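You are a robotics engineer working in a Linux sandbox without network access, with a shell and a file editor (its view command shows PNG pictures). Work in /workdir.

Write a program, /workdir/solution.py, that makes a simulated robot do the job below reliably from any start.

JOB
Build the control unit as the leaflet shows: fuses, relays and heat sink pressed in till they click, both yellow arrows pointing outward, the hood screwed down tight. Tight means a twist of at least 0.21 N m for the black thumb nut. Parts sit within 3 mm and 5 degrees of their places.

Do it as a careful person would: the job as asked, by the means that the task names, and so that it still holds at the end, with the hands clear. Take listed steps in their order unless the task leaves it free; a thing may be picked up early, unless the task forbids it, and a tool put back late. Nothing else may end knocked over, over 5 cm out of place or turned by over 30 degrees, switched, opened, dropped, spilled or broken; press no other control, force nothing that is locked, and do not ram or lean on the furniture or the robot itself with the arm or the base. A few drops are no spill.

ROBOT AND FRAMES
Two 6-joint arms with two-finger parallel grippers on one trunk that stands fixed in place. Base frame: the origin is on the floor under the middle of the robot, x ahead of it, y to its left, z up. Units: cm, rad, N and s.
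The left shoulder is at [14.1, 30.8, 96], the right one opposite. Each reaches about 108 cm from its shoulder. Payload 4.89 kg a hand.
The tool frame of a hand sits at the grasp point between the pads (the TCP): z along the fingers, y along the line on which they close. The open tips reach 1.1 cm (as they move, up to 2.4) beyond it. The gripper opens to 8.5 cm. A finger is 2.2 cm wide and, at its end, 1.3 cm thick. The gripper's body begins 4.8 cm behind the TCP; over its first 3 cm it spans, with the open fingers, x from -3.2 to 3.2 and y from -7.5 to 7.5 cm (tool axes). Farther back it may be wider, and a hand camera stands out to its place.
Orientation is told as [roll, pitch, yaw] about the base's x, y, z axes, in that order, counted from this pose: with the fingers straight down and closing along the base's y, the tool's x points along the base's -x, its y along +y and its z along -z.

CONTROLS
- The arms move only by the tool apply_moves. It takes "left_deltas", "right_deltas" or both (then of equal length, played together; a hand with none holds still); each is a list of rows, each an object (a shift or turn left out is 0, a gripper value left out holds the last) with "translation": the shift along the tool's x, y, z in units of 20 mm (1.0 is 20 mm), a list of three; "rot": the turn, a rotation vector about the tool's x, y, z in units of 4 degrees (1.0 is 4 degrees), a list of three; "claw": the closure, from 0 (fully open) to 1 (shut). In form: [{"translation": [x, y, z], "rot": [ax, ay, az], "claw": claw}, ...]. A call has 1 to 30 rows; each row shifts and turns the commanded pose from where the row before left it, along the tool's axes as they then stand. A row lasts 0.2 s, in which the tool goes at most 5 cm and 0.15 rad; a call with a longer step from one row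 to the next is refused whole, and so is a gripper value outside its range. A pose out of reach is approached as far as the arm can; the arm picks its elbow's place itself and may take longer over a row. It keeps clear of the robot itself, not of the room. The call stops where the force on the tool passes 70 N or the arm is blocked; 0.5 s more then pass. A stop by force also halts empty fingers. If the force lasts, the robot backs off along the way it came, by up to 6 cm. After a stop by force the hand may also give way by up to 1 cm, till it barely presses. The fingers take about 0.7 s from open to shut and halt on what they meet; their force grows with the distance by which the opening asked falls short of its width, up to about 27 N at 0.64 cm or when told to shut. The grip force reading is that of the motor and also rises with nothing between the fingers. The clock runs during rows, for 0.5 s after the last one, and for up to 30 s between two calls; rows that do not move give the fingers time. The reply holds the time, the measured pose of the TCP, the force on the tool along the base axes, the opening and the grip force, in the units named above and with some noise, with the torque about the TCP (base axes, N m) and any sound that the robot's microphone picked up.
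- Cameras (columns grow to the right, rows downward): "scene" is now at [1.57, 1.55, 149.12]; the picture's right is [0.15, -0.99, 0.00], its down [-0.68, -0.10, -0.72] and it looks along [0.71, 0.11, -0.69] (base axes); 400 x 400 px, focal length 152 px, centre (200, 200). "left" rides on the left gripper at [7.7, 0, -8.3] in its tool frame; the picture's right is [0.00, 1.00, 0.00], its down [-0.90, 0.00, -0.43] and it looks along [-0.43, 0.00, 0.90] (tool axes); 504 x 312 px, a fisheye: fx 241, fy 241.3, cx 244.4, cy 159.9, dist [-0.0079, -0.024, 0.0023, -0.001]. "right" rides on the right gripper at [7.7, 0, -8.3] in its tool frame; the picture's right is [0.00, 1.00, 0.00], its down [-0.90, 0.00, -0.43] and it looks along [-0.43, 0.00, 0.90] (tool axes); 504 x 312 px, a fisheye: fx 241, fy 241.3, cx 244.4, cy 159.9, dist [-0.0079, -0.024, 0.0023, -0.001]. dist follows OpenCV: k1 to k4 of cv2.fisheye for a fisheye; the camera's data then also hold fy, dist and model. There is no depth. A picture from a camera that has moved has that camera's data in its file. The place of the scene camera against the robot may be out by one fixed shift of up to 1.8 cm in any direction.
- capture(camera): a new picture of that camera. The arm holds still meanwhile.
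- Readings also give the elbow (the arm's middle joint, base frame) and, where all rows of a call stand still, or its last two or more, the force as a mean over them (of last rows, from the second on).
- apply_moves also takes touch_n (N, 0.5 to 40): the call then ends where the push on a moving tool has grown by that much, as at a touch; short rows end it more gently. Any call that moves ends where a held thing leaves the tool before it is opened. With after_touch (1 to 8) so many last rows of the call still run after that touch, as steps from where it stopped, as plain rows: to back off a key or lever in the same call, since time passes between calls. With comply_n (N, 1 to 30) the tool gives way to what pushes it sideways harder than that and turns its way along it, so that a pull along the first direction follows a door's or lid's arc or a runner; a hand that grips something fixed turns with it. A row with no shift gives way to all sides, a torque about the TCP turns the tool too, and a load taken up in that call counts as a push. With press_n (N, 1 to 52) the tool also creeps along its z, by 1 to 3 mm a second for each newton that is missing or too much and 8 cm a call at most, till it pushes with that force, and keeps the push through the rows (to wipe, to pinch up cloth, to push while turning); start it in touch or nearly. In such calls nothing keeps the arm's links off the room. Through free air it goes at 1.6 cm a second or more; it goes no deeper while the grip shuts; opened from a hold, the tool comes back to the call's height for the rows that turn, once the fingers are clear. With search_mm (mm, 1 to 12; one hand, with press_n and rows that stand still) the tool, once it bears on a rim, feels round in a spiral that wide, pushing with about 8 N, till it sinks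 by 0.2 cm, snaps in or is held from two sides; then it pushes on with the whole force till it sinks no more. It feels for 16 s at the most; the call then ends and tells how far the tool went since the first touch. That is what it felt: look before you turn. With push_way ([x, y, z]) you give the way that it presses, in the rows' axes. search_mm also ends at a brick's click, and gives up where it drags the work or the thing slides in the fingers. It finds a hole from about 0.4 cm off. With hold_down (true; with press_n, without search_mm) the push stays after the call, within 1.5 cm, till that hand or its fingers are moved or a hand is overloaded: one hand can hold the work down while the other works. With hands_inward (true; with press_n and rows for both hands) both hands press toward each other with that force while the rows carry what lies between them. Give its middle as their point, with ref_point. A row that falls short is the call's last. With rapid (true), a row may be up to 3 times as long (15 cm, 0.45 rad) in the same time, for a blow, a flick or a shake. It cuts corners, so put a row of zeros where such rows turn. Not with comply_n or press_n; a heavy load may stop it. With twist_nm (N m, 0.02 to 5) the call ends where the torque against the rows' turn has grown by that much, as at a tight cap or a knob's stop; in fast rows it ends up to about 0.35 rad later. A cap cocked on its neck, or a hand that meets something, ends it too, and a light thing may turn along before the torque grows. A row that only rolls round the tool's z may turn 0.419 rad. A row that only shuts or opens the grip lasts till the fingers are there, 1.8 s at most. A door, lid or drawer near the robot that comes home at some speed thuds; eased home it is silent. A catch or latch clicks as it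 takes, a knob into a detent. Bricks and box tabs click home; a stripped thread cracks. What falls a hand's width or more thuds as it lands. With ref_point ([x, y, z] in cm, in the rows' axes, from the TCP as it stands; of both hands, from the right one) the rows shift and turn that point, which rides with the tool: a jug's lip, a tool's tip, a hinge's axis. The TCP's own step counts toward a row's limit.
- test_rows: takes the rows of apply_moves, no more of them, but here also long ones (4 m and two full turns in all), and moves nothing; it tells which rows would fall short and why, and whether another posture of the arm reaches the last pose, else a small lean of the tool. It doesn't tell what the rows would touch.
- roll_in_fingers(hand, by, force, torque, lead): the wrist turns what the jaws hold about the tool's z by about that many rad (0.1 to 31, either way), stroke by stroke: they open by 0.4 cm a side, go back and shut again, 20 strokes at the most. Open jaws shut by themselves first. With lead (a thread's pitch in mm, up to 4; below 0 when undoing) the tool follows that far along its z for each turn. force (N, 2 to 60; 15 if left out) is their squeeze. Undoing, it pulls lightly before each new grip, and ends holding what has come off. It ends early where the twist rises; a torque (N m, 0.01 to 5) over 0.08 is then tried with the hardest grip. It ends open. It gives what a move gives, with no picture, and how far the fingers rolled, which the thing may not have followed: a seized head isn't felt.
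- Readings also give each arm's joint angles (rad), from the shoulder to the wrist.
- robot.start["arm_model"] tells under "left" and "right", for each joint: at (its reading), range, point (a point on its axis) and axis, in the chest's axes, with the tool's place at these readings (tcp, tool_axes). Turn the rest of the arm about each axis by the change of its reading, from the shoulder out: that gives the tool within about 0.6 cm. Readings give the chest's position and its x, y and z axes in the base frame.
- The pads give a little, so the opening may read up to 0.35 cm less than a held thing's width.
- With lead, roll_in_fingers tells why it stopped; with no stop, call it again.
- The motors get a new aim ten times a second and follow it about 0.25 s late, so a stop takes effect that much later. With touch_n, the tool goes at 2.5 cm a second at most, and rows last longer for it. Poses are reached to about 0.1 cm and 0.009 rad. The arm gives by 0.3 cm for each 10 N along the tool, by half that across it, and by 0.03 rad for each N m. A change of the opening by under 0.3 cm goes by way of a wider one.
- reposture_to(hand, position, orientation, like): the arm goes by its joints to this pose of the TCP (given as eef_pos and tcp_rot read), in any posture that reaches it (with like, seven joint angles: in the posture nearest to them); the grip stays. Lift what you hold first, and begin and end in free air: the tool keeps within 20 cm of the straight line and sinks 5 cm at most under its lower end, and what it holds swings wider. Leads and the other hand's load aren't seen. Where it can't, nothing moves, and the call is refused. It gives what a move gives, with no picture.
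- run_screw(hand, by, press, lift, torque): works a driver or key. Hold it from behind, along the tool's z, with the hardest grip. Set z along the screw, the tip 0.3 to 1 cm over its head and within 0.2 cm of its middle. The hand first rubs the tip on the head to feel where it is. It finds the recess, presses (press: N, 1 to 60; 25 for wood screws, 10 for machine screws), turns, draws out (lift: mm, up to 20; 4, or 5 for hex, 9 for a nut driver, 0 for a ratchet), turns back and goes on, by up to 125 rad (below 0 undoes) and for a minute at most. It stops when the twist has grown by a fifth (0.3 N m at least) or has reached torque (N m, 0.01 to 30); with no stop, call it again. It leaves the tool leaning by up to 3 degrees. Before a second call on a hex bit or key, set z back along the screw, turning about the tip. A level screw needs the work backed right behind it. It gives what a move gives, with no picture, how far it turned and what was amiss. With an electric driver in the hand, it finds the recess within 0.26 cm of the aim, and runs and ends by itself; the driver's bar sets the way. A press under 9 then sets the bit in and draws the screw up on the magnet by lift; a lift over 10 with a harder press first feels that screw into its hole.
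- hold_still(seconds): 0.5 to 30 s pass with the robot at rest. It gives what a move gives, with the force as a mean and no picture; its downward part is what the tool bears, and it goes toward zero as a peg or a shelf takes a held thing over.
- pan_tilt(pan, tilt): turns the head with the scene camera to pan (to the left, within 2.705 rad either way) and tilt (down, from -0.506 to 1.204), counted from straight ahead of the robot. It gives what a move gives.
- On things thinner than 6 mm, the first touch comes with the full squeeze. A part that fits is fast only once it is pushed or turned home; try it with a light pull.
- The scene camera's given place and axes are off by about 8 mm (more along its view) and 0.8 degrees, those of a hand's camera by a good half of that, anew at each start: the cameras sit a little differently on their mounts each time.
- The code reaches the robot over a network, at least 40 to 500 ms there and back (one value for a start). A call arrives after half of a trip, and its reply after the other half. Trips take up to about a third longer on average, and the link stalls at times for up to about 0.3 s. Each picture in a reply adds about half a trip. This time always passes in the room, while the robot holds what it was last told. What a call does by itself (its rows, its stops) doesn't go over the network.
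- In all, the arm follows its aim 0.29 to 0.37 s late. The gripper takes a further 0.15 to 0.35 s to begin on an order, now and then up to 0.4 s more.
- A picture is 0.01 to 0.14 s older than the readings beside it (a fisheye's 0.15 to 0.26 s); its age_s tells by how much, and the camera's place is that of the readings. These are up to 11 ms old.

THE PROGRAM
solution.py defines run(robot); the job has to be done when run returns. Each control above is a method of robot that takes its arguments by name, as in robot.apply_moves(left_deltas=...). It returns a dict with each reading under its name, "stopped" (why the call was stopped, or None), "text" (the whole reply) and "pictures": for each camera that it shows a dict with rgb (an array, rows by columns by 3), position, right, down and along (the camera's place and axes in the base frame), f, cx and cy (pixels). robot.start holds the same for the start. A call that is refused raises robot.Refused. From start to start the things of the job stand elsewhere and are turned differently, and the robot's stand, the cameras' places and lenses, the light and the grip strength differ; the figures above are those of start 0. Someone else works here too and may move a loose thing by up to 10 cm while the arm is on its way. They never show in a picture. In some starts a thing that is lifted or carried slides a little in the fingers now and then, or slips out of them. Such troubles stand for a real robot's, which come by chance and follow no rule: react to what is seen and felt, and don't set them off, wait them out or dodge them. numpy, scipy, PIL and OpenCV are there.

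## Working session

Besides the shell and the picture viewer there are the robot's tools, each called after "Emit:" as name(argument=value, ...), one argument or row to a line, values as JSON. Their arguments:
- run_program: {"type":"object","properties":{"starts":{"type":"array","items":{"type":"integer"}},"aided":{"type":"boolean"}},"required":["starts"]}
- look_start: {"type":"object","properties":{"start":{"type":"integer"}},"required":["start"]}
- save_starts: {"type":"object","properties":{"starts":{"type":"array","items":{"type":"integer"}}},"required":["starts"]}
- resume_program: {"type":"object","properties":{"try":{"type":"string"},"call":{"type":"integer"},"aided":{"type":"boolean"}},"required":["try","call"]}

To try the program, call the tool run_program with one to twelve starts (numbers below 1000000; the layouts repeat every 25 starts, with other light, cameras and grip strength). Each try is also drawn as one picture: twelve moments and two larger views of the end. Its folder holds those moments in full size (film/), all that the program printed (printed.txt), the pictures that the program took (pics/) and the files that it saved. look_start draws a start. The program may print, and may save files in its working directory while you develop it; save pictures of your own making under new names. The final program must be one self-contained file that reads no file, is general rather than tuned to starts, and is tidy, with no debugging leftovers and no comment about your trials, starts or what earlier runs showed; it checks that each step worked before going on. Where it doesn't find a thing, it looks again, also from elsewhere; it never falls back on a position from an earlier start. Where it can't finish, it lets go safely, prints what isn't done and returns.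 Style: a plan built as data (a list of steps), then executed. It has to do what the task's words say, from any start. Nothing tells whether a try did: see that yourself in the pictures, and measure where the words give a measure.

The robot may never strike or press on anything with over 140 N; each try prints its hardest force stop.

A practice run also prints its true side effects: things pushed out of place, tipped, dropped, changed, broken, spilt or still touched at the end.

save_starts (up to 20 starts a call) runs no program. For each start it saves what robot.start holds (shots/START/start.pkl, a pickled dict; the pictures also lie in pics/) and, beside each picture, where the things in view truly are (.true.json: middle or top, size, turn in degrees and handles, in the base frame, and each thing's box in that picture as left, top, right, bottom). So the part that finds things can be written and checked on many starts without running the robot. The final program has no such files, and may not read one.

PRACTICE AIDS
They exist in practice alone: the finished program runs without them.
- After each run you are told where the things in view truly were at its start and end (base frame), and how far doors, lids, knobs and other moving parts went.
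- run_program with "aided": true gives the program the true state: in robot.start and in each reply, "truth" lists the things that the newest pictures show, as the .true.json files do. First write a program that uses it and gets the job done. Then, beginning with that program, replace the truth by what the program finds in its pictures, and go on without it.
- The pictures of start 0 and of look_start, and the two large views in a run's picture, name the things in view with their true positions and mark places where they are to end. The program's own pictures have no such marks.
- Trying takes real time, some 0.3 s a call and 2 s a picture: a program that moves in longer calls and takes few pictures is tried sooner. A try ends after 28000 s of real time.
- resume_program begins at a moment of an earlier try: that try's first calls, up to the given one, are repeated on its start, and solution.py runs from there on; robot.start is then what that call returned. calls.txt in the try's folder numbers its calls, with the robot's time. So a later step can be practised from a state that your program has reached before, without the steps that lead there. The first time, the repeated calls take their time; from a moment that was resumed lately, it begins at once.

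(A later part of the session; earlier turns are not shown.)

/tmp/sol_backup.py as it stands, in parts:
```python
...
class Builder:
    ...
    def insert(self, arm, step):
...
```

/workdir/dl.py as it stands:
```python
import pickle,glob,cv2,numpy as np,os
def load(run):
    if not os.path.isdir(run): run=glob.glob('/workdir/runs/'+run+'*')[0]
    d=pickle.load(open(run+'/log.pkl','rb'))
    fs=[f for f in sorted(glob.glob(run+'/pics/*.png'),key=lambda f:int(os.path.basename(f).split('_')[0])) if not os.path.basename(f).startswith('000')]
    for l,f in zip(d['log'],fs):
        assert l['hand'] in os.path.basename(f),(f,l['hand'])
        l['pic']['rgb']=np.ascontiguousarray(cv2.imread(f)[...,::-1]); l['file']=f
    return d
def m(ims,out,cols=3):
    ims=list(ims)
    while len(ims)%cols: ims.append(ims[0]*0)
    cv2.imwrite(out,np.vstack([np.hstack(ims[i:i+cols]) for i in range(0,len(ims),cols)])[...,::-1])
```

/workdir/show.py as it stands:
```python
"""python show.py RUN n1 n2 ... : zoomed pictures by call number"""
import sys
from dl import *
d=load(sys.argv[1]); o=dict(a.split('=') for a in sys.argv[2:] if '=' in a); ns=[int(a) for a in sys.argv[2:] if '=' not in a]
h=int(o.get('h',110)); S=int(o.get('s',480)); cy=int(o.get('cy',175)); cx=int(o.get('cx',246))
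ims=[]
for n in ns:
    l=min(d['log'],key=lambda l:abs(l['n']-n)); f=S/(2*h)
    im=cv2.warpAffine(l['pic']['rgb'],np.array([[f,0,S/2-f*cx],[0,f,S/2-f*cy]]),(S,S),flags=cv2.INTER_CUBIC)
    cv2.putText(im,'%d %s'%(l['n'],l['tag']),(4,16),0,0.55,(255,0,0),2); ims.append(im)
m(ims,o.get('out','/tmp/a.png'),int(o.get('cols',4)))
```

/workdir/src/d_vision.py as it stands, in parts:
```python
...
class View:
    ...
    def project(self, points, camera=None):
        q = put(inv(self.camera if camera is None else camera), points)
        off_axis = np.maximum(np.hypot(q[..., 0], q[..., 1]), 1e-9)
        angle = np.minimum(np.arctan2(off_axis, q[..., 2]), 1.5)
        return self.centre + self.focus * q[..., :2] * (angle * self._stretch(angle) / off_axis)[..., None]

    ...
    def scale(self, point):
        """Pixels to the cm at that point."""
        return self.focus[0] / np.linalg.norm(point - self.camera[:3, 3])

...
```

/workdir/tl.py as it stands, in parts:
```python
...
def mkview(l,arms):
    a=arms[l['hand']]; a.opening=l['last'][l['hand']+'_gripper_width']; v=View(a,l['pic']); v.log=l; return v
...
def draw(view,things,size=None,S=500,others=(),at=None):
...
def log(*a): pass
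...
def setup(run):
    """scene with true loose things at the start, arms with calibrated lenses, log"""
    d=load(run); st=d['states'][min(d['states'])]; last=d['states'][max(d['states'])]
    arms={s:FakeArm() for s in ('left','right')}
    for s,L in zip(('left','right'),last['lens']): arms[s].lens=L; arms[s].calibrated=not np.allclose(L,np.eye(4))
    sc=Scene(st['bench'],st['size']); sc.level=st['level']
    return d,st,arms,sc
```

View /workdir/start0/pics/000_scene.png

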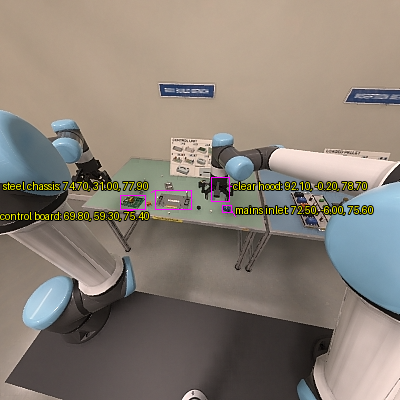

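```bash
cd /workdir; cat > /tmp/fv.py <<'E'
import sys; sys.path.insert(0,'/workdir')
from tl import *
ims=[]
for run,ns in (('019_start126',(83,)),('019_start133',(135,)),('019_start135',(105,)),('019_start107',(139,))):
    d=load(run)
    ls=[l for l in d['log'] if l['n']>=ns[0]][:2]
    for l in ls:
        im=cv2.resize(l['pic']['rgb'],None,fx=1.5,fy=1.5,interpolation=cv2.INTER_CUBIC); cv2.putText(im,'%s %d %s'%(run,l['n'],l['tag']),(4,16),0,0.55,(255,0,0),2); ims.append(im)
    del d
m(ims,'/tmp/a.png',2)
E
python /tmp/fv.py; sed -n 1,12p runs/019_start126/dev.txt | cut -c1-300; sed -n 20,42p runs/019_start135/dev.txt | cut -c1-260
```

```text
[27 72s calibrate] calibration left [-0.514  0.33  -0.527 -0.006  0.003  0.005 -0.034  0.385  0.052 -0.001] 0.596 7
[42 117s calibrate] calibration right [-0.153  0.034  0.428  0.     0.009 -0.003  0.055  0.05   0.     0.005] 0.603 7
[42 117s calibrate] calibrated board 0.0/-0; spacer 0.1/-0; spacer 0.1/-0; spacer 0.1/-0; spacer 0.1/0; fan 0.2/2; inlet 0.1/-1; hood 0.2/0; fuse 0.1/-0; **MISSED fuse [97.2 38.7 75.3]; relay 0.4/1; relay 0.1/1; **MISSED sink [91.8 47.2 74. ]; nut 0.1/-0; nut 0.2/0; chassis 0.0/0; rest 0.4/1 {'leafl
[67 176s search] survey board 0.1/-0; spacer 0.1/-0; spacer 0.0/-0; spacer 0.2/-0; spacer 0.1/0; fan 0.1/0; inlet 0.1/-0; hood 0.2/0; fuse 0.1/0; fuse 0.1/1; relay 0.1/2; relay 0.0/1; sink 0.0/0; nut 0.1/-0; nut 0.1/0; chassis 0.0/0; rest 0.1/1 {'leaflet': 1, 'chassis': 1, 'hood': 1, 'board': 1, 're
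======== step 0 spacer cpu 44
[69 182s hover spacer] grasp left 1.180 0.000 0.112
[72 189s close spacer] close look 0.529 [0.031 0.004 0.    0.    0.    0.   ] truth-est [ 0.    0.01 -0.05] yaw -0.0 tilt 0
[74 193s close spacer] gripped 1.120 [-0.3 -0.3 -0.6] [ 0.145 -0.047 -0.006 -0.002 -0.004  0.001]
[76 195s held spacer] hold 1.120 0.298 0.050 0.000 truth-est [-0.03 -0.    0.03] yaw 0.0 tilt 0
[77 199s seat spacer] TROUBLE the spacer has slipped out
[78 200s seat spacer] slipped [68.805 25.163 82.687]
[83 211s search] fell {'name': 'white spacer', 'centre': [67.1, 19.1, 74.6], 'size': [1.2, 1.2, 1.2], 'yaw': -152.0, 'tilt': 90, 'foot_top_z': [73.8, 75.3]} [68.805 25.163 82.687] [ 1.922 -7.562  0.548]
[88 185s done spacer] host 0.300 0.630 [-0.029 -0.003  0.     0.     0.     0.   ] truth-est [ 0.01 -0.06 -0.09] yaw -0.0 tilt 0
[88 185s done spacer] done 0.375 [ 0.031  0.034  0.11  -0.     0.003  0.   ] truth-est [ 0.08 -0.07 -0.02] yaw -0.0 tilt 0      
======== step 1 spacer cpu 33
[90 188s hover spacer] grasp right 1.180 0.000 0.117
[93 194s close spacer] close look 0.493 [ 0.022 -0.017  0.     0.     0.     0.   ] truth-est [ 0.06 -0.02 -0.09] yaw -0.0 tilt 0
[96 200s close spacer] gripped 1.220 [0.  0.1 0.5] [ 0.023 -0.081  0.058  0.     0.002  0.001]
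[98 202s held spacer] hold 1.220 0.286 0.000 0.000 truth-est [-0.06  0.    0.01] yaw -0.0 tilt 0
[99 207s seat spacer] TROUBLE the spacer has slipped out
[100 208s seat spacer] slipped [ 74.663 -45.127  78.643]
[105 218s search] fell {'name': 'white spacer', 'centre': [75.5, -39.9, 75.3], 'size': [1.2, 1.2, 1.2], 'yaw': -180.0, 'tilt': 0, 'foot_top_z': [74.7, 75.9]} [ 74.663 -45.127  78.643] [2.665 0.463 1.206]
[163 324s hover spacer] hover **MISSED spacer [ 78.1 -20.   76.2]; **MISSED spacer [ 75.5 -39.9  74.7] 
[163 324s hover spacer] grasp right 1.180 0.350 -0.065
[166 330s close spacer] close look 0.491 [0.008 0.01  0.    0.    0.    0.   ] truth-est [-0.03 -0.07 -0.09] yaw 0.0 tilt 0
[169 335s close spacer] gripped 1.210 [-0.1 -0.1 -0.5] [-0.162 -0.068  0.057 -0.005 -0.004  0.002]
[171 337s held spacer] hold 1.210 0.313 -0.050 0.000 truth-est [ 0.05 -0.04  0.15] yaw 0.0 tilt 0
[171 337s held spacer] spot [ 94.813 -28.579  74.094] -0.002
[173 345s held spacer] down [-0.014 -0.015 -0.021  0.005  0.001 -0.   ]
[236 464s hover spacer] hover **MISSED spacer [ 75.5 -39.9  74.7]; **MISSED spacer [105.1 -34.8  76. ] 
[236 464s hover spacer] grasp right 1.180 0.000 -0.783
[239 471s close spacer] close look 0.603 [-0.027 -0.011  0.     0.     0.     0.   ] truth-est [ 0.08 -0.01 -0.09] yaw -0.0 tilt 0
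[242 476s close spacer] gripped 1.190 [ 0.5 -0.2 -0.8] [ 0.049  0.086 -0.016 -0.003 -0.001  0.002]
[244 478s held spacer] hold 1.190 0.348 0.000 0.000 truth-est [ 0.04 -0.02  0.07] yaw -0.0 tilt 0
[246 486s seat spacer] hold 1.190 0.201 0.000 0.000 truth-est [-0.08 -0.07  0.14] yaw 0.0 tilt 0
```

View /tmp/a.png

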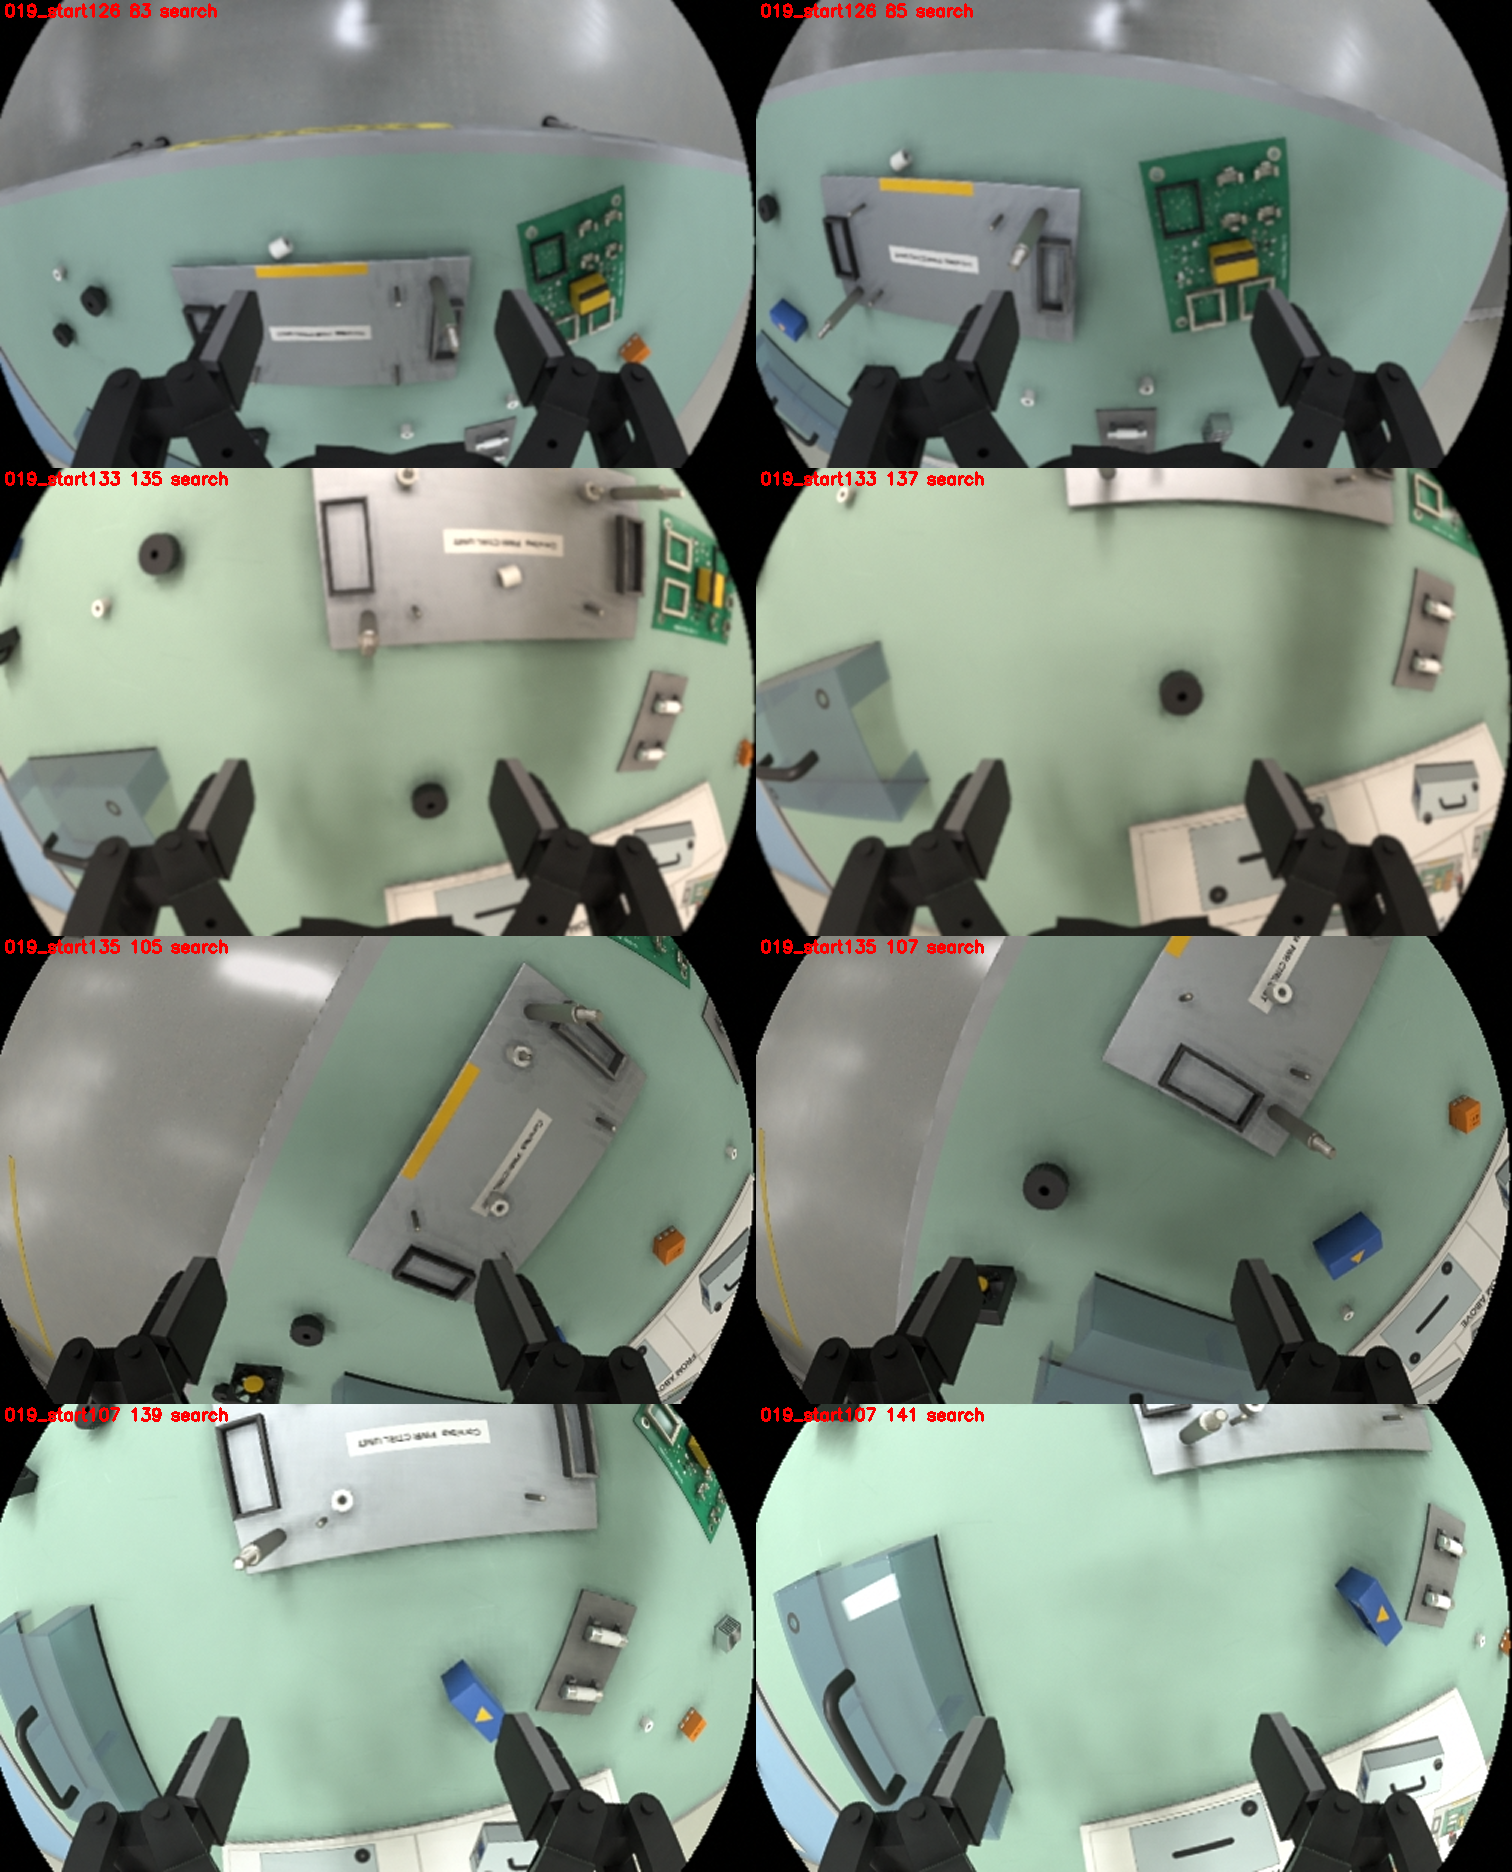

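```bash
cd /workdir; cat slides.py; for r in runs/01[4-9]_*; do [ -f $r/dev.txt ] && { echo -n "$(basename $r): "; head -c 900 $r/printed.txt | tr '\n' ' ' | grep -oE "\|[a-z]{3}|SLID[-0-9.]+|slipped|not where|down" | tr '\n' ' '; echo; }; done | cut -c1-260
```

```text
"""true in-hand changes"""
import sys
from tl import *
for run in sorted(sum([glob.glob('/workdir/runs/'+r+'*') for r in sys.argv[1:]],[])):
    d=pickle.load(open(run+'/log.pkl','rb')); first=None; out=[]
    for l in d['log']:
        k=l.get('kept',{})
        if 'hold' not in k or l['tag'].startswith('slip'): 
            if l['tag'].startswith(('close','hover')): first=None
            continue
        tool=camera_frame(l['pic'])@inv(CAMERA_MOUNT); est=tool@k['hold']
        c=[t for t in l['truth'] or [] if KIND.get(t['name'])==k['kind']]
        if not c: continue
        t=min(c,key=lambda t:np.linalg.norm(t['centre']-est[:3,3]))
        mid={'fuse':0,'board':1.36,'hood':4.6}.get(k['kind'],SHAPES[k['kind']].extent[2]/2)
        loc=put(inv(tool),t['centre'])
        if first is None: first=put(k['hold'],(0,0,mid)); last=first; lastyaw=0
        dy=np.degrees(wrap(np.radians(t['yaw'])-heading(est),np.pi)) if PERIOD.get(k['kind'])!=0 else 0
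        if np.abs(loc-last).max()>0.2 and np.abs(loc-last).max()<3: out.append('%d %s %s tilt %s yaw %.0f'%(l['n'],l['tag'],(loc-last).round(2),t.get('tilt'),dy))
        last=loc
    print(run.split('/')[-1],'; '.join(out))
014_start100: |spa |spa |spa |spa |boa |fus not where down down down 
014_start101: |spa |spa |spa |spa |boa |fus slipped |fus not where not where not where not where 
014_start102: |spa |spa |spa |spa |boa |fus not where not where 
014_start103: |spa |spa |spa |spa |boa |fus not where 
014_start104: |spa |spa |spa |spa |boa |fus not where down down down 
014_start105: |spa |spa |spa |spa |boa |fus not where down down down 
014_start106: |spa |spa |spa |spa |boa |fus |fus down down down down 
014_start107: |spa |spa slipped |spa |spa |boa |fus |fus not where 
014_start108: |spa |spa |spa |spa not where |boa |fus |fus down down down down 
014_start109: |spa not where not where |spa |spa |spa not where not where not where not where not where not where 
014_start110: |spa |spa |spa |spa |boa |fus not where not where not where not where not where not where 
014_start111: |spa |spa |spa |spa |boa not where not where not where not where not where not where 
015_start13: |hoo not where down down down 
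015_start4: |hoo not where not where not where not where not where not where 
016_start13: |hoo |nut not where |nut 
016_start4: |hoo |nut |nut 
017_start112: |spa |spa |spa |spa |boa |fus |fus |sin |rel |rel |inl |fan |hoo |nut |nut 
017_start113: |spa |spa |spa |spa |boa |fus |fus |sin |rel |rel |inl |fan not where |hoo |nut |nut 
017_start114: |spa |spa |spa |spa |boa |fus |fus |sin |rel |rel |inl |fan |hoo |nut slipped |nut 
017_start115: |spa |spa |spa |spa |boa |fus |fus |sin |rel |rel |inl |fan not where |hoo |nut |nut 
017_start116: |spa |spa |spa |spa |boa SLID0.65 |fus |fus |sin SLID0.60 |rel |rel |inl |fan |hoo SLID0.30 |nut |nut 
017_start117: |spa |spa |spa |spa |boa |fus |fus |sin not where not where not where |rel |rel |inl |fan |hoo |nut |nut 
017_start118: |spa |spa |spa |spa |boa |fus |fus |sin |rel |rel SLID0.35 |inl |fan SLID0.70 |hoo |nut |nut 
017_start119: |spa |spa |spa not where not where |spa |boa |fus |fus |sin |rel |rel |inl |fan |hoo not where 
017_start120: |spa |spa |spa |spa |boa |fus |fus |sin |rel |rel |inl |fan |hoo not where 
017_start121: |spa |spa |spa |spa |boa |fus |fus |sin |rel |rel |inl |fan |hoo |nut |nut 
017_start122: |spa |spa |spa |spa |boa |fus |fus |sin not where |rel |rel |inl |fan not where not where |hoo |nut |nut 
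017_start123: |spa |spa |spa |spa 
018_start127: 
018_start131: |spa 
018_start132: |spa 
018_start134: |spa 
018_start135: 
019_start101: |spa |spa |spa |spa |boa |fus |fus |sin |rel |rel down |inl |fan |hoo slipped slipped SLID0.35 |nut |nut 
019_start107: |spa |spa down |spa slipped down |spa 
019_start114: |spa |spa |spa |spa |boa |fus |fus |sin |rel |rel |inl |fan |hoo SLID0.50 |nut down |nut down 
019_start123: not where |spa |spa |spa |spa |boa |fus not where not where not where not where not where 
019_start125: |spa |spa |spa down |spa |boa |fus |fus |sin |rel |rel |inl |fan down |hoo |nut |nut 
019_start126: |spa slipped |spa |spa |spa |boa |fus |fus |sin |rel |rel down |inl |fan |hoo |nut SLID-0.40 |nut 
019_start127: |spa |spa |spa |spa |boa |fus |fus |sin |rel not where down |rel |inl |fan |hoo |nut |nut down 
019_start128: |spa |spa |spa |spa |boa SLID0.45 |fus |fus |sin |rel |rel down |inl |fan |hoo |nut |nut 
019_start130: |spa |spa |spa |spa |boa |fus |fus |sin |rel |rel |inl down |fan |hoo |nut |nut 
019_start133: |spa not where |spa |spa slipped |spa 
019_start135: |spa |spa slipped down |spa |spa 
019_start136: |spa not where |spa down |spa |spa |boa |fus down not where not where not where 
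```

```bash
cd /workdir; python slides.py 014 016 017 019 | cut -c1-700
```

```text
014_start100 
014_start101 76 held spacer [-0.24  0.02  0.03] tilt 0 yaw 0
014_start102 103 held spacer [-0.23  0.03  0.02] tilt 0 yaw 0
014_start103 
014_start104 
014_start105 
014_start106 
014_start107 
014_start108 180 held fuse [ 0.2  -0.04 -0.09] tilt 10 yaw 0
014_start109 
014_start110 
014_start111 
016_start13 
016_start4 
017_start112 
017_start113 
017_start114 
017_start115 
017_start116 139 seat board [-0.1   0.08  0.63] tilt 1 yaw -0; 204 held sink [-0.04 -0.06  0.93] tilt 2 yaw 0; 318 seat hood [0.1  0.04 0.33] tilt 0 yaw -1
017_start117 164 held fuse [-0.22 -0.07  0.03] tilt 12 yaw 0
017_start118 234 seat relay [-0.03  0.07  0.28] tilt 1 yaw 0; 309 seat fan [0.09 0.07 0.65] tilt 0 yaw -0; 327 held hood [0.08 0.15 0.21] tilt 0 yaw -0
017_start119 
017_start120 
017_start121 77 held spacer [ 0.2   0.01 -0.05] tilt 0 yaw 0
017_start122 
017_start123 
019_start101 273 seat relay [-0.02  0.06  0.25] tilt 0 yaw 0; 372 seat hood [-0.02  0.01  0.41] tilt 1 yaw 0
019_start107 
019_start114 303 seat hood [ 0.28 -0.08  0.45] tilt 0 yaw -0
019_start123 
019_start125 289 seat inlet [ 0.04  0.22 -0.02] tilt 0 yaw -0
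019_start126 95 held spacer [-0.26 -0.   -0.01] tilt 88 yaw 0; 439 seat nut [-0.02 -0.04 -0.4 ] tilt 1 yaw 0
019_start127 
019_start128 174 seat board [-0.11 -0.05  0.39] tilt 1 yaw 0
019_start130 236 held sink [-0.28  0.03 -0.01] tilt 0 yaw 0
019_start133 
019_start135 
019_start136 
```

```bash
cd /workdir; grep -n -E "seat fuse|done fuse" runs/019_start136/dev.txt | cut -c1-330 | head -30; for r in runs/017_* runs/019_*; do echo -n "$(basename $r) "; head -c 1500 $r/printed.txt | tr '\n' ' ' | grep -oE "\|fus[^|]*" | tr '\n' ' ' | cut -c1-200; echo; done
```

```text
98:[190 424s seat fuse] hold 1.010 0.273 -0.050 0.000 truth-est [-0.02 -0.02  0.06] yaw -0.1 tilt 6
99:[190 424s seat fuse] host 0.300 0.657 [ 0.06  -0.07   0.     0.     0.     0.002] truth-est [-0.02  0.   -0.07] yaw -0.2 tilt 0
100:[190 424s seat fuse] align [ 0.113 -0.107  0.    -0.001 -0.001  0.   ]
101:[192 426s seat fuse] hold 1.010 0.357 -0.050 0.000 truth-est [-0.02  0.02  0.04] yaw -0.2 tilt 6
102:[192 426s seat fuse] host 0.300 0.649 [-0.034  0.01   0.     0.     0.    -0.002] truth-est [ 0.01 -0.01 -0.07] yaw -0.1 tilt 0
103:[192 426s seat fuse] align [ 0.009 -0.079  0.    -0.    -0.001 -0.002]
104:[194 429s seat fuse] hold 1.010 0.235 -0.050 0.000 truth-est [-0.04 -0.08  0.04] yaw -0.1 tilt 6
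105:[194 429s seat fuse] host 0.300 0.650 [0.005 0.002 0.    0.    0.    0.001] truth-est [ 0.   -0.01 -0.07] yaw -0.1 tilt 0
106:[194 429s seat fuse] align [-0.047  0.051  0.    -0.001 -0.001 -0.   ]
107:[195 432s seat fuse] lowered 0.412 [0.1 0.6 0.3] tq: [0.0, -0.01, -0.04] | w: 1.01 | ff: 23.5
108:[196 435s seat fuse] pressed 9 0.372 [-1.7  0.3  9.1] mf: [-2.4, 0.57, 8.62] | tq: [0.05, 0.06, -0.03] | w: 1.01 | ff: 24.0
109:[197 438s seat fuse] pressed 14 0.150 [-0.9  0.2 13.1] mf: [-1.52, 1.02, 12.52] | tq: [-0.02, 0.02, -0.01] | w: 1.01 | ff: 23.8
110:[198 441s seat fuse] pressed 19 -0.099 [-2.7  0.2 19.1] mf: [-1.92, 0.35, 17.76] | tq: [0.02, 0.05, 0.02] | w: 1.01 | ff: 24.3
111:[199 445s seat fuse] pressed 24 -0.198 [-4.   1.  23.8] mf: [-3.33, 0.7, 23.03] | tq: [0.1, 0.12, 0.0] | w: 1.01 | ff: 23.8
112:[200 446s seat fuse] TROUBLE stopped in row 3: TOUCH
113:[202 449s seat fuse] spot [ 81.018 -32.99   74.637] -0.783
114:[204 456s seat fuse] down [-0.038  0.03  -1.012 -0.001 -0.001 -0.   ]
017_start112 |fus t0.39 p0.27 snap p-0.06  |fus t0.38 p0.23 snap p-0.08  

017_start113 |fus t0.39 snap p0.01  |fus t0.36 p0.20 snap p-0.08  

017_start114 |fus t0.27 p0.18 snap p-0.17  |fus t0.24 p0.17 snap p-0.16  

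017_start115 |fus t0.37 snap p-0.03  |fus t0.37 snap p-0.06  

017_start116 |fus t0.41 p0.23 snap p-0.09  |fus t0.21 snap p-0.13  

017_start117 |fus t0.33 snap p-0.02  |fus t0.40 p0.23 snap p-0.07  

017_start118 |fus t0.38 p0.23 snap p-0.08  |fus t0.35 p-0.04 p-0.08 snap p-0.51  

017_start119 |fus t0.40 snap p0.01  |fus t0.38 p0.15 snap p-0.07  

017_start120 |fus t0.41 p0.05 p-0.00 snap p-0.13  |fus t0.36 p0.22 snap p-0.09  

017_start121 |fus t0.34 p0.22 snap p-0.08  |fus t0.24 p0.09 snap p-0.20  

017_start122 |fus t0.33 p0.13 p-0.06 snap p-0.21  |fus t0.36 p0.23 snap p-0.11  

017_start123 
019_start101 |fus t0.35 p0.21 snap p-0.12  |fus t0.39 p0.19 snap p-0.19  

019_start107 
019_start114 |fus t0.35 p0.21 snap p-0.07  |fus t0.38 p0.23 snap p-0.08  

019_start123 |fus touch0.47 TROUBLE(the fingers met something above the fuse) TROUBLE(the fuse is not where it was) TROUBLE(the fuse is not where it was) TROUBLE(the fuse is not where it was) TROUBLE(the fuse is n

019_start125 |fus t0.40 p0.16 p-0.03 snap p-0.13  |fus t0.34 p0.20 snap p-0.10  

019_start126 |fus t0.39 snap p-0.02  |fus t0.36 p0.25 snap p-0.06  

019_start127 |fus t0.36 p0.22 snap p-0.09  |fus t0.35 p0.10 snap p-0.10  

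019_start128 |fus t0.47 p0.28 snap p-0.06  |fus t0.40 p0.23 snap p-0.06  

019_start130 |fus t0.34 p0.22 snap p-0.11  |fus t0.39 p0.06 p-0.01 snap p-0.13 RELOOK  

019_start133 
019_start135 
019_start136 |fus t0.41 p0.37 p0.15 p-0.10 p-0.20 probe TROUBLE(stopped in row 3 (right hand): the force on the to) down touch0.71 TROUBLE(the fingers met something above the fuse) TROUBLE(the fuse is not where it
```

```bash
cd /workdir; sed -n 84,97p runs/019_start136/dev.txt | cut -c1-250; python show.py 019_start136 186 188 190 194 s=480 h=75 cy=170; python - <<'E'
from tl import *
d=pickle.load(open('runs/019_start136/log.pkl','rb'))
for l in d['log']:
    if 184<=l['n']<=212:
        print(l['n'],l['tag'],[(t['name'][:9],t['centre'],t['yaw'],t.get('tilt')) for t in l['truth'] if t['name'] in('cartridge fuse','control board')])
E
grep -h -E "seat fuse\] (pressed|lowered|SOUND)" runs/017_start118/dev.txt runs/017_start120/dev.txt runs/019_start130/dev.txt | cut -c1-200
```

```text
[170 385s seat board] host 0.300 0.597 [ 0.016 -0.018  0.     0.     0.    -0.002] truth-est [-0.09  0.01 -0.14] yaw -0.1 tilt 0
[170 385s seat board] align [ 0.092 -0.094  0.     0.002  0.001  0.002]
[172 388s seat board] hold 2.820 0.679 0.050 0.000 truth-est [ 0.09 -0.05  0.18] yaw -0.0 tilt 0
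[172 388s seat board] host 0.300 0.633 [-0.011  0.     0.     0.     0.    -0.001] truth-est [-0.08  0.01 -0.14] yaw -0.1 tilt 0
[172 388s seat board] align [-0.018  0.021  0.     0.001  0.     0.001]
[173 392s seat board] lowered 0.066 [0.1 0.6 0.5] tq: [-0.04, 0.05, -0.04] | w: 2.82 | ff: 23.8
[178 400s done board] host 0.300 0.633 [-0.016 -0.025  0.     0.     0.    -0.   ] truth-est [-0.06  0.03 -0.14] yaw -0.0 tilt 0
[178 400s done board] done 0.687 [ 0.032 -0.054  0.031  0.008 -0.005  0.001] truth-est [ 0.04 -0.07 -0.07] yaw -0.0 tilt 0      
======== step 5 fuse cpu 61
[180 403s hover fuse] hover fan 0.9/-1 
[180 403s hover fuse] grasp right 1.000 0.350 0.766
[183 410s close fuse] close look 0.451 [0.001 0.029 0.    0.    0.    0.006] truth-est [-0.08  0.01 -0.1 ] yaw -0.3 tilt 9
[186 416s close fuse] gripped 1.010 [-0.9  0.5 -0.9] [-0.031 -0.043 -0.011 -0.004 -0.001  0.002]
[188 418s held fuse] hold 1.010 0.249 -0.150 0.000 truth-est [ 0.05 -0.03  0.06] yaw -0.2 tilt 4
188 held fuse [('control b', [73.4, -38.5, 77.3], -45.0, 0), ('cartridge', [74.4, -20.4, 77.4], -44.0, 4), ('cartridge', [77.7, -16.9, 75.3], -44.0, 9)]
190 seat fuse [('control b', [73.4, -38.5, 77.3], -45.0, 0), ('cartridge', [75.5, -41.3, 78.4], -45.0, 6), ('cartridge', [77.7, -16.9, 75.3], -44.0, 9)]
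192 seat fuse [('control b', [73.4, -38.5, 77.3], -45.0, 0), ('cartridge', [75.6, -41.3, 78.4], -45.0, 6), ('cartridge', [77.7, -16.9, 75.3], -44.0, 9)]
194 seat fuse [('control b', [73.4, -38.5, 77.3], -45.0, 0), ('cartridge', [75.6, -41.5, 78.4], -45.0, 6), ('cartridge', [77.7, -16.9, 75.3], -44.0, 9)]
209 hover fuse [('control b', [78.7, -30.0, 76.0], -45.0, 2), ('cartridge', [81.0, -33.0, 75.9], -45.0, 10), ('cartridge', [77.7, -16.9, 75.3], -44.0, 9)]
212 close fuse [('control b', [78.7, -30.0, 76.0], -45.0, 2), ('cartridge', [81.0, -33.0, 75.9], -45.0, 10), ('cartridge', [77.7, -16.9, 75.3], -44.0, 9)]
[146 330s seat fuse] lowered stopped in row 8: TOUCH 0.380 [-0.3 -0.4 -0.6] tq: [-0.01, -0.05, -0.01] | w: 0.98 | ff: 24.9
[147 333s seat fuse] pressed 9 None 0.230 [ 1.  -0.2  8.6] mf: [-1.03, -0.67, 7.93] | tq: [0.05, 0.05, 0.04] | w: 0.98 | ff: 24.6
[148 336s seat fuse] SOUND {'heard': 'snap'}
[148 336s seat fuse] pressed 14 None -0.080 [-1.4 -2.5 14.4] mf: [-1.93, -1.09, 12.6] | tq: [0.01, 0.09, 0.02] | w: 0.98 | ff: 24.9 | heard: snap
[168 377s seat fuse] lowered stopped in row 8: TOUCH 0.351 [-0.1 -0.2  0.6] tq: [-0.01, -0.01, -0.07] | w: 0.99 | ff: 25.4
[169 380s seat fuse] pressed 9 None -0.039 [-2.9 -2.9  7.5] mf: [-2.96, -2.46, 7.12] | tq: [-0.01, 0.12, -0.06] | w: 0.99 | ff: 24.8
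[170 384s seat fuse] pressed 14 None -0.079 [-4.7 -3.  15.1] mf: [-4.53, -2.49, 13.21] | tq: [-0.09, 0.1, -0.03] | w: 0.99 | ff: 24.5
[171 387s seat fuse] SOUND {'heard': 'snap'}
[171 387s seat fuse] pressed 19 None -0.509 [-2.4 -2.9 18.6] mf: [-3.93, -2.64, 16.39] | tq: [0.08, 0.18, -0.04] | w: 0.99 | ff: 24.3 | heard: snap
[171 364s seat fuse] lowered stopped in row 8: TOUCH 0.409 [-0.8 -0.3 -0.4] tq: [0.01, 0.02, 0.03] | w: 1.0 | ff: 22.4
[172 367s seat fuse] pressed 9 None 0.051 [-2.1  0.5  9. ] mf: [-1.78, 0.76, 7.26] | tq: [0.06, 0.03, -0.01] | w: 1.0 | ff: 22.5
[173 370s seat fuse] pressed 14 None -0.000 [-4.1  1.4 14.2] mf: [-3.33, 0.56, 13.63] | tq: [0.01, 0.11, 0.01] | w: 1.0 | ff: 23.6
[174 373s seat fuse] SOUND {'heard': 'snap'}
[174 373s seat fuse] pressed 19 None -0.131 [-5.1  0.  18.9] mf: [-4.24, 0.35, 18.02] | tq: [-0.05, 0.12, 0.01] | w: 1.0 | ff: 22.9 | heard: snap
[197 416s seat fuse] lowered stopped in row 7: TOUCH 0.361 [ 0.9  0.1 -1. ] tq: [-0.03, 0.02, 0.03] | w: 0.97 | ff: 22.6
[198 419s seat fuse] pressed 9 None 0.223 [-2.2 -1.1  8.8] mf: [-2.33, 0.75, 8.09] | tq: [0.07, 0.03, 0.01] | w: 0.97 | ff: 22.8
[199 422s seat fuse] SOUND {'heard': 'snap'}
[199 422s seat fuse] pressed 14 None -0.087 [-3.6 -0.5 14.5] mf: [-3.5, -0.28, 12.65] | tq: [0.02, 0.08, 0.02] | w: 0.97 | ff: 23.2 | heard: snap
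[195 447s seat fuse] lowered 0.338 [-0.7 -0.5 -0.4] tq: [0.0, 0.0, 0.05] | w: 0.98 | ff: 24.8
[196 450s seat fuse] pressed 9 0.220 [0.  1.  7.7] mf: [-0.66, 1.01, 8.36] | tq: [0.09, -0.01, -0.03] | w: 0.98 | ff: 25.1
[197 453s seat fuse] SOUND {'heard': 'snap'}
[197 453s seat fuse] pressed 14 -0.111 [ 0.8 -0.4 14.3] mf: [-0.25, 0.23, 12.19] | tq: [0.07, 0.01, -0.02] | w: 0.98 | ff: 24.9 | heard: snap
[216 494s seat fuse] lowered 0.390 [ 0.  -1.1 -0.5] tq: [0.0, 0.04, -0.01] | w: 1.01 | ff: 25.1
[217 497s seat fuse] pressed 9 0.061 [-2.6  0.9  8.2] mf: [-2.97, 0.71, 7.29] | tq: [0.06, 0.07, 0.0] | w: 1.01 | ff: 24.2
[218 500s seat fuse] pressed 14 -0.010 [-3.3  1.8 13.8] mf: [-3.93, 1.71, 13.43] | tq: [-0.02, 0.09, 0.01] | w: 1.01 | ff: 24.6
[219 504s seat fuse] SOUND {'heard': 'snap'}
[219 504s seat fuse] pressed 19 -0.130 [-4.   1.3 18.1] mf: [-4.66, 0.43, 17.65] | tq: [-0.02, 0.08, -0.03] | w: 1.01 | ff: 24.8 | heard: snap
```

View /tmp/a.png

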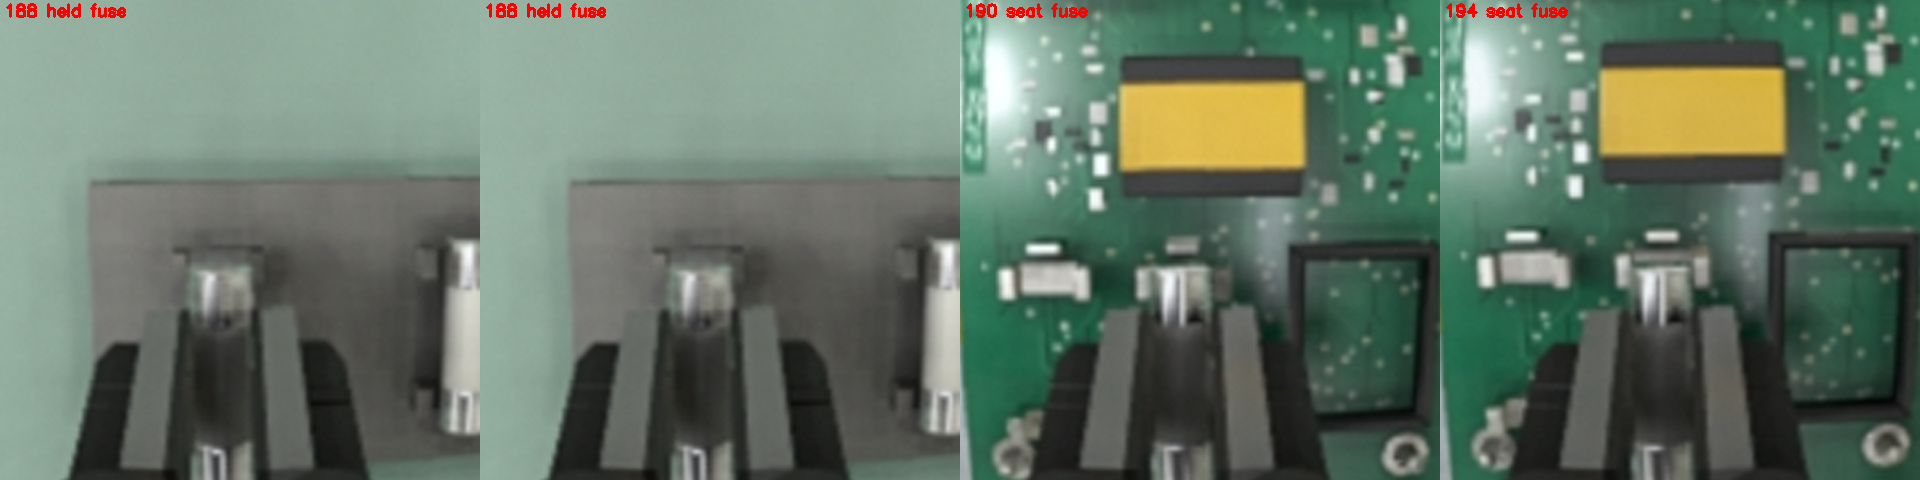

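```bash
cd /workdir; for k in sin rel; do for r in runs/017_* runs/019_*; do head -c 1800 $r/printed.txt | tr '\n' ' ' | grep -oE "\|$k[^|]*" | sed -E 's/TROUBLE\([^)]*\)//g; s/\|...//' | tr '\n' ';' | tr -s ' '; done; echo; echo; done;  for k in spa boa inl fan hoo nut; do echo -n "$k: "; for r in runs/019_*; do head -c 1800 $r/printed.txt | tr '\n' ' ' | grep -oE "\|$k[^|]*" | sed -E 's/TROUBLE\([^)]*\)//g; s/\|...//; s/real.*//; s/fell.*tilt//; s/The control.*//' | tr '\n' ';' | tr -s ' '; done; echo; done; grep -n -E "survey|fuse" runs/019_start123/dev.txt | cut -c1-420 | head
```

```text
 snap t0.07 ; snap t0.06 ; snap t0.10 ; t0.47 snap p0.02 ; SLID0.60 snap t0.31 ; snap t0.37 ; snap t-0.03 ; snap t0.06 ; snap t0.04 ; snap t0.07 ; snap t0.30 ; snap t0.09 ; snap t0.06 ; snap t0.05 ; snap t0.08 ; t0.51 snap p0.06 ; t0.50 snap p0.05 ; t0.56 p0.53 p0.51 p0.51 p0.49 probe t0.40 p0.36 p-0.00 snap p-0.16 ;

 snap t0.09 ; snap t0.08 ; snap t0.11 ; t0.52 snap p0.04 ; snap t0.07 ; snap t0.09 ; snap t0.04 ; snap t0.09 ; snap t0.08 ; t0.53 snap p0.05 ; snap t0.10 ; snap t0.07 ; snap t0.07 ; SLID0.35 snap t0.04 ; snap t0.12 ; snap t0.10 ; snap t0.09 ; t0.55 snap p0.04 ; snap t0.06 ; snap t0.06 ; snap t0.08 ; t0.21 snap p0.09 ; snap t0.08 ; down t0.85 snap p0.32 ; snap t0.10 ; snap t0.10 ; snap t0.08 ; snap t0.10 ; snap t0.08 ; down snap t0.10 ; down t0.65 p0.62 p0.60 p0.58 p0.47 probe snap t0.04 ; t0.54 snap p0.06 ; snap t0.07 ; down snap t0.07 ; t0.66 p0.62 snap p0.05 ; snap t0.11 ;

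spa:  t0.44 p0.05 ; t2.08 p0.68 p0.02 ; t0.08 ; t0.05 ; t2.09 p0.57 p0.06 ; down t0.07 ; 0 down t2.09 p1.53 p0.07 ; ; t0.06 ; t0.08 ; t0.06 ; t0.06 ; t2.05 p0.57 p0.08 ; t0.05 ; t1.99 p0.31 ; t0.08 ; t0.06 ; t0.09 ; down t0.10 ; t0.05 ; 90 t2.19 p2.17 p2.15 probe t2.21 p2.20 p2.20 probe t2.16 p2.15 p1.83 probe t2.19 p2.18 p2.17 probe t2.17 p2.13 p2.12 probe t2.19 p2.17 p2.18 probe t1.88 p1.37 p0.06 RELOOK RELOOK ; t0.06 ; t0.08 ; t0.07 ; t0.05 ; t2.14 p2.08 p0.08 ; t2.03 p0.88 p0.06 ; t2.07 p1.07 p0.09 ; t2.02 p0.17 ; t2.11 p0.52 p0.08 ; t0.08 ; t0.04 ; t2.05 p1.30 p0.03 ; t2.02 p0.46 p0.07 ; t0.06 ; t2.03 p0.07 ; t0.08 ; t2.14 p2.06 p0.10 ; 90 t0.07 ; ; t0.11 ; 0 down t0.06 ; t2.04 p0.07 ; ; t0.02 ; down t0.08 ; t0.07 ; t0.06 ;
boa:  t0.07 ; t0.08 ; t0.08 ; t0.09 ; t0.28 ; t0.88 p0.07 ; SLID0.45 t0.10 ; t0.08 ; t0.07 ;
inl:  t0.24 ; t0.08 ; t0.09 ; t0.09 ; t0.08 ; t0.88 p0.05 ; down t0.09 ;
fan:  t0.10 ; t0.09 ; down t1.11 p0.07 ; t0.07 ; t0.06 ; t0.10 ; t0.07 ;
hoo:  0 t1.88 p0.52 p0.51 probe SLID0.35 t0.19 ; SLID0.50 t0.15 ; t0.12 ; t0.11 ; t0.13 ; t0.13 ; t0.11 ;
nut:  t1.24 p0.66 r38.0 ; t1.39 p1.38 p0.81 r47.5 ; down t1.29 p0.71 r38.2 ; down t0.69 r38.0 ; t1.22 p0.71 r37.7 ; t0.70 r38.1 ; SLID-0.40 t1.28 p0.77 r38.0 ; t0.72 r38.0 ; t1.31 p1.09 p0.68 r38.0 ; down t0.67 r38.0 ; t0.70 r38.0 ; t0.70 r38.0 ; t0.72 r38.0 ; t0.70 r37.9 ;
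3:[42 117s calibrate] calibrated board 0.2/-0; spacer 0.1/-0; fan 0.0/-1; inlet 0.2/-3; hood 0.2/1; fuse 1.4/-3; **MISSED fuse [98.2 41.  75.3]; relay 0.5/-1; relay 0.0/-0; sink 0.1/-1; nut 0.0/0; nut 0.1/0; chassis 0.1/0; rest 0.5/0; spacer 0.2/-0; spacer 0.1/-0; spacer 0.1/0 {'leaflet': 1, 'chassis': 1, 'hood': 1, 'board': 1, 'inlet': 1, 'relay': 2, 'fan': 1, 'nut': 2, 'fuse': 1, 'sink': 1, 'spacer': 4, 'rest': 1}
4:[105 259s search] survey board 0.1/-0; spacer 0.1/-0; fan 0.0/0; inlet 0.0/-1; hood 0.0/1; fuse 1.2/-0; fuse 0.4/2; relay 0.0/-1; relay 0.0/-1; sink 0.3/-1; nut 0.1/0; nut 0.0/0; chassis 0.1/0; rest 0.2/0; spacer 0.1/-0; **MISSED spacer [85.8 19.7 74. ]; spacer 0.1/0 {'leaflet': 1, 'chassis': 1, 'hood': 1, 'board': 1, 'inlet': 1, 'relay': 2, 'fan': 1, 'nut': 2, 'fuse': 2, 'sink': 1, 'spacer': 3, 'rest': 1}
6:[109 271s hover spacer] hover fuse 1.2/-0 
29:[135 320s hover spacer] hover fuse 1.2/-0 
65:[179 405s hover spacer] hover fuse 1.2/-0; sink 0.6/-2 
97:======== step 5 fuse cpu 78
98:[221 488s hover fuse] hover fuse 1.2/-0; **MISSED sink [92.5 18.1 74. ] 
99:[221 488s hover fuse] grasp left 1.000 0.350 1.312
100:[224 495s close fuse] close look 0.223 [-0.092  0.209  0.     0.     0.     0.016] truth-est [-1.11  0.02  0.82] yaw -1.0 tilt 9
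101:[226 499s close fuse] TROUBLE the fingers met something above the fuse
```

```bash
cd /workdir; python - <<'E'
from tl import *
d,st,arms,sc=setup('019_start130')
ims=[]
for k in ('relay','sink','fan','inlet','nut','spacer'):
    for tg in ('hover ','close '):
        l=[l for l in d['log'] if l['tag']==tg+k][0]; v=mkview(l,arms)
        c=[u for u in map(truthing,l['truth']) if u and u.kind==k]; u=min(c,key=lambda u:np.linalg.norm(v.project(u.place)-v.centre))
        uv=v.project(u.place+(0,0,u.shape.extent[2]/2)); ims.append(draw(v,[],size=v.scale(u.place)*(u.shape.extent.max()+0.8),S=300,at=uv))
m(ims,'/tmp/a.png',6)
E
```

```text
(no output)
```

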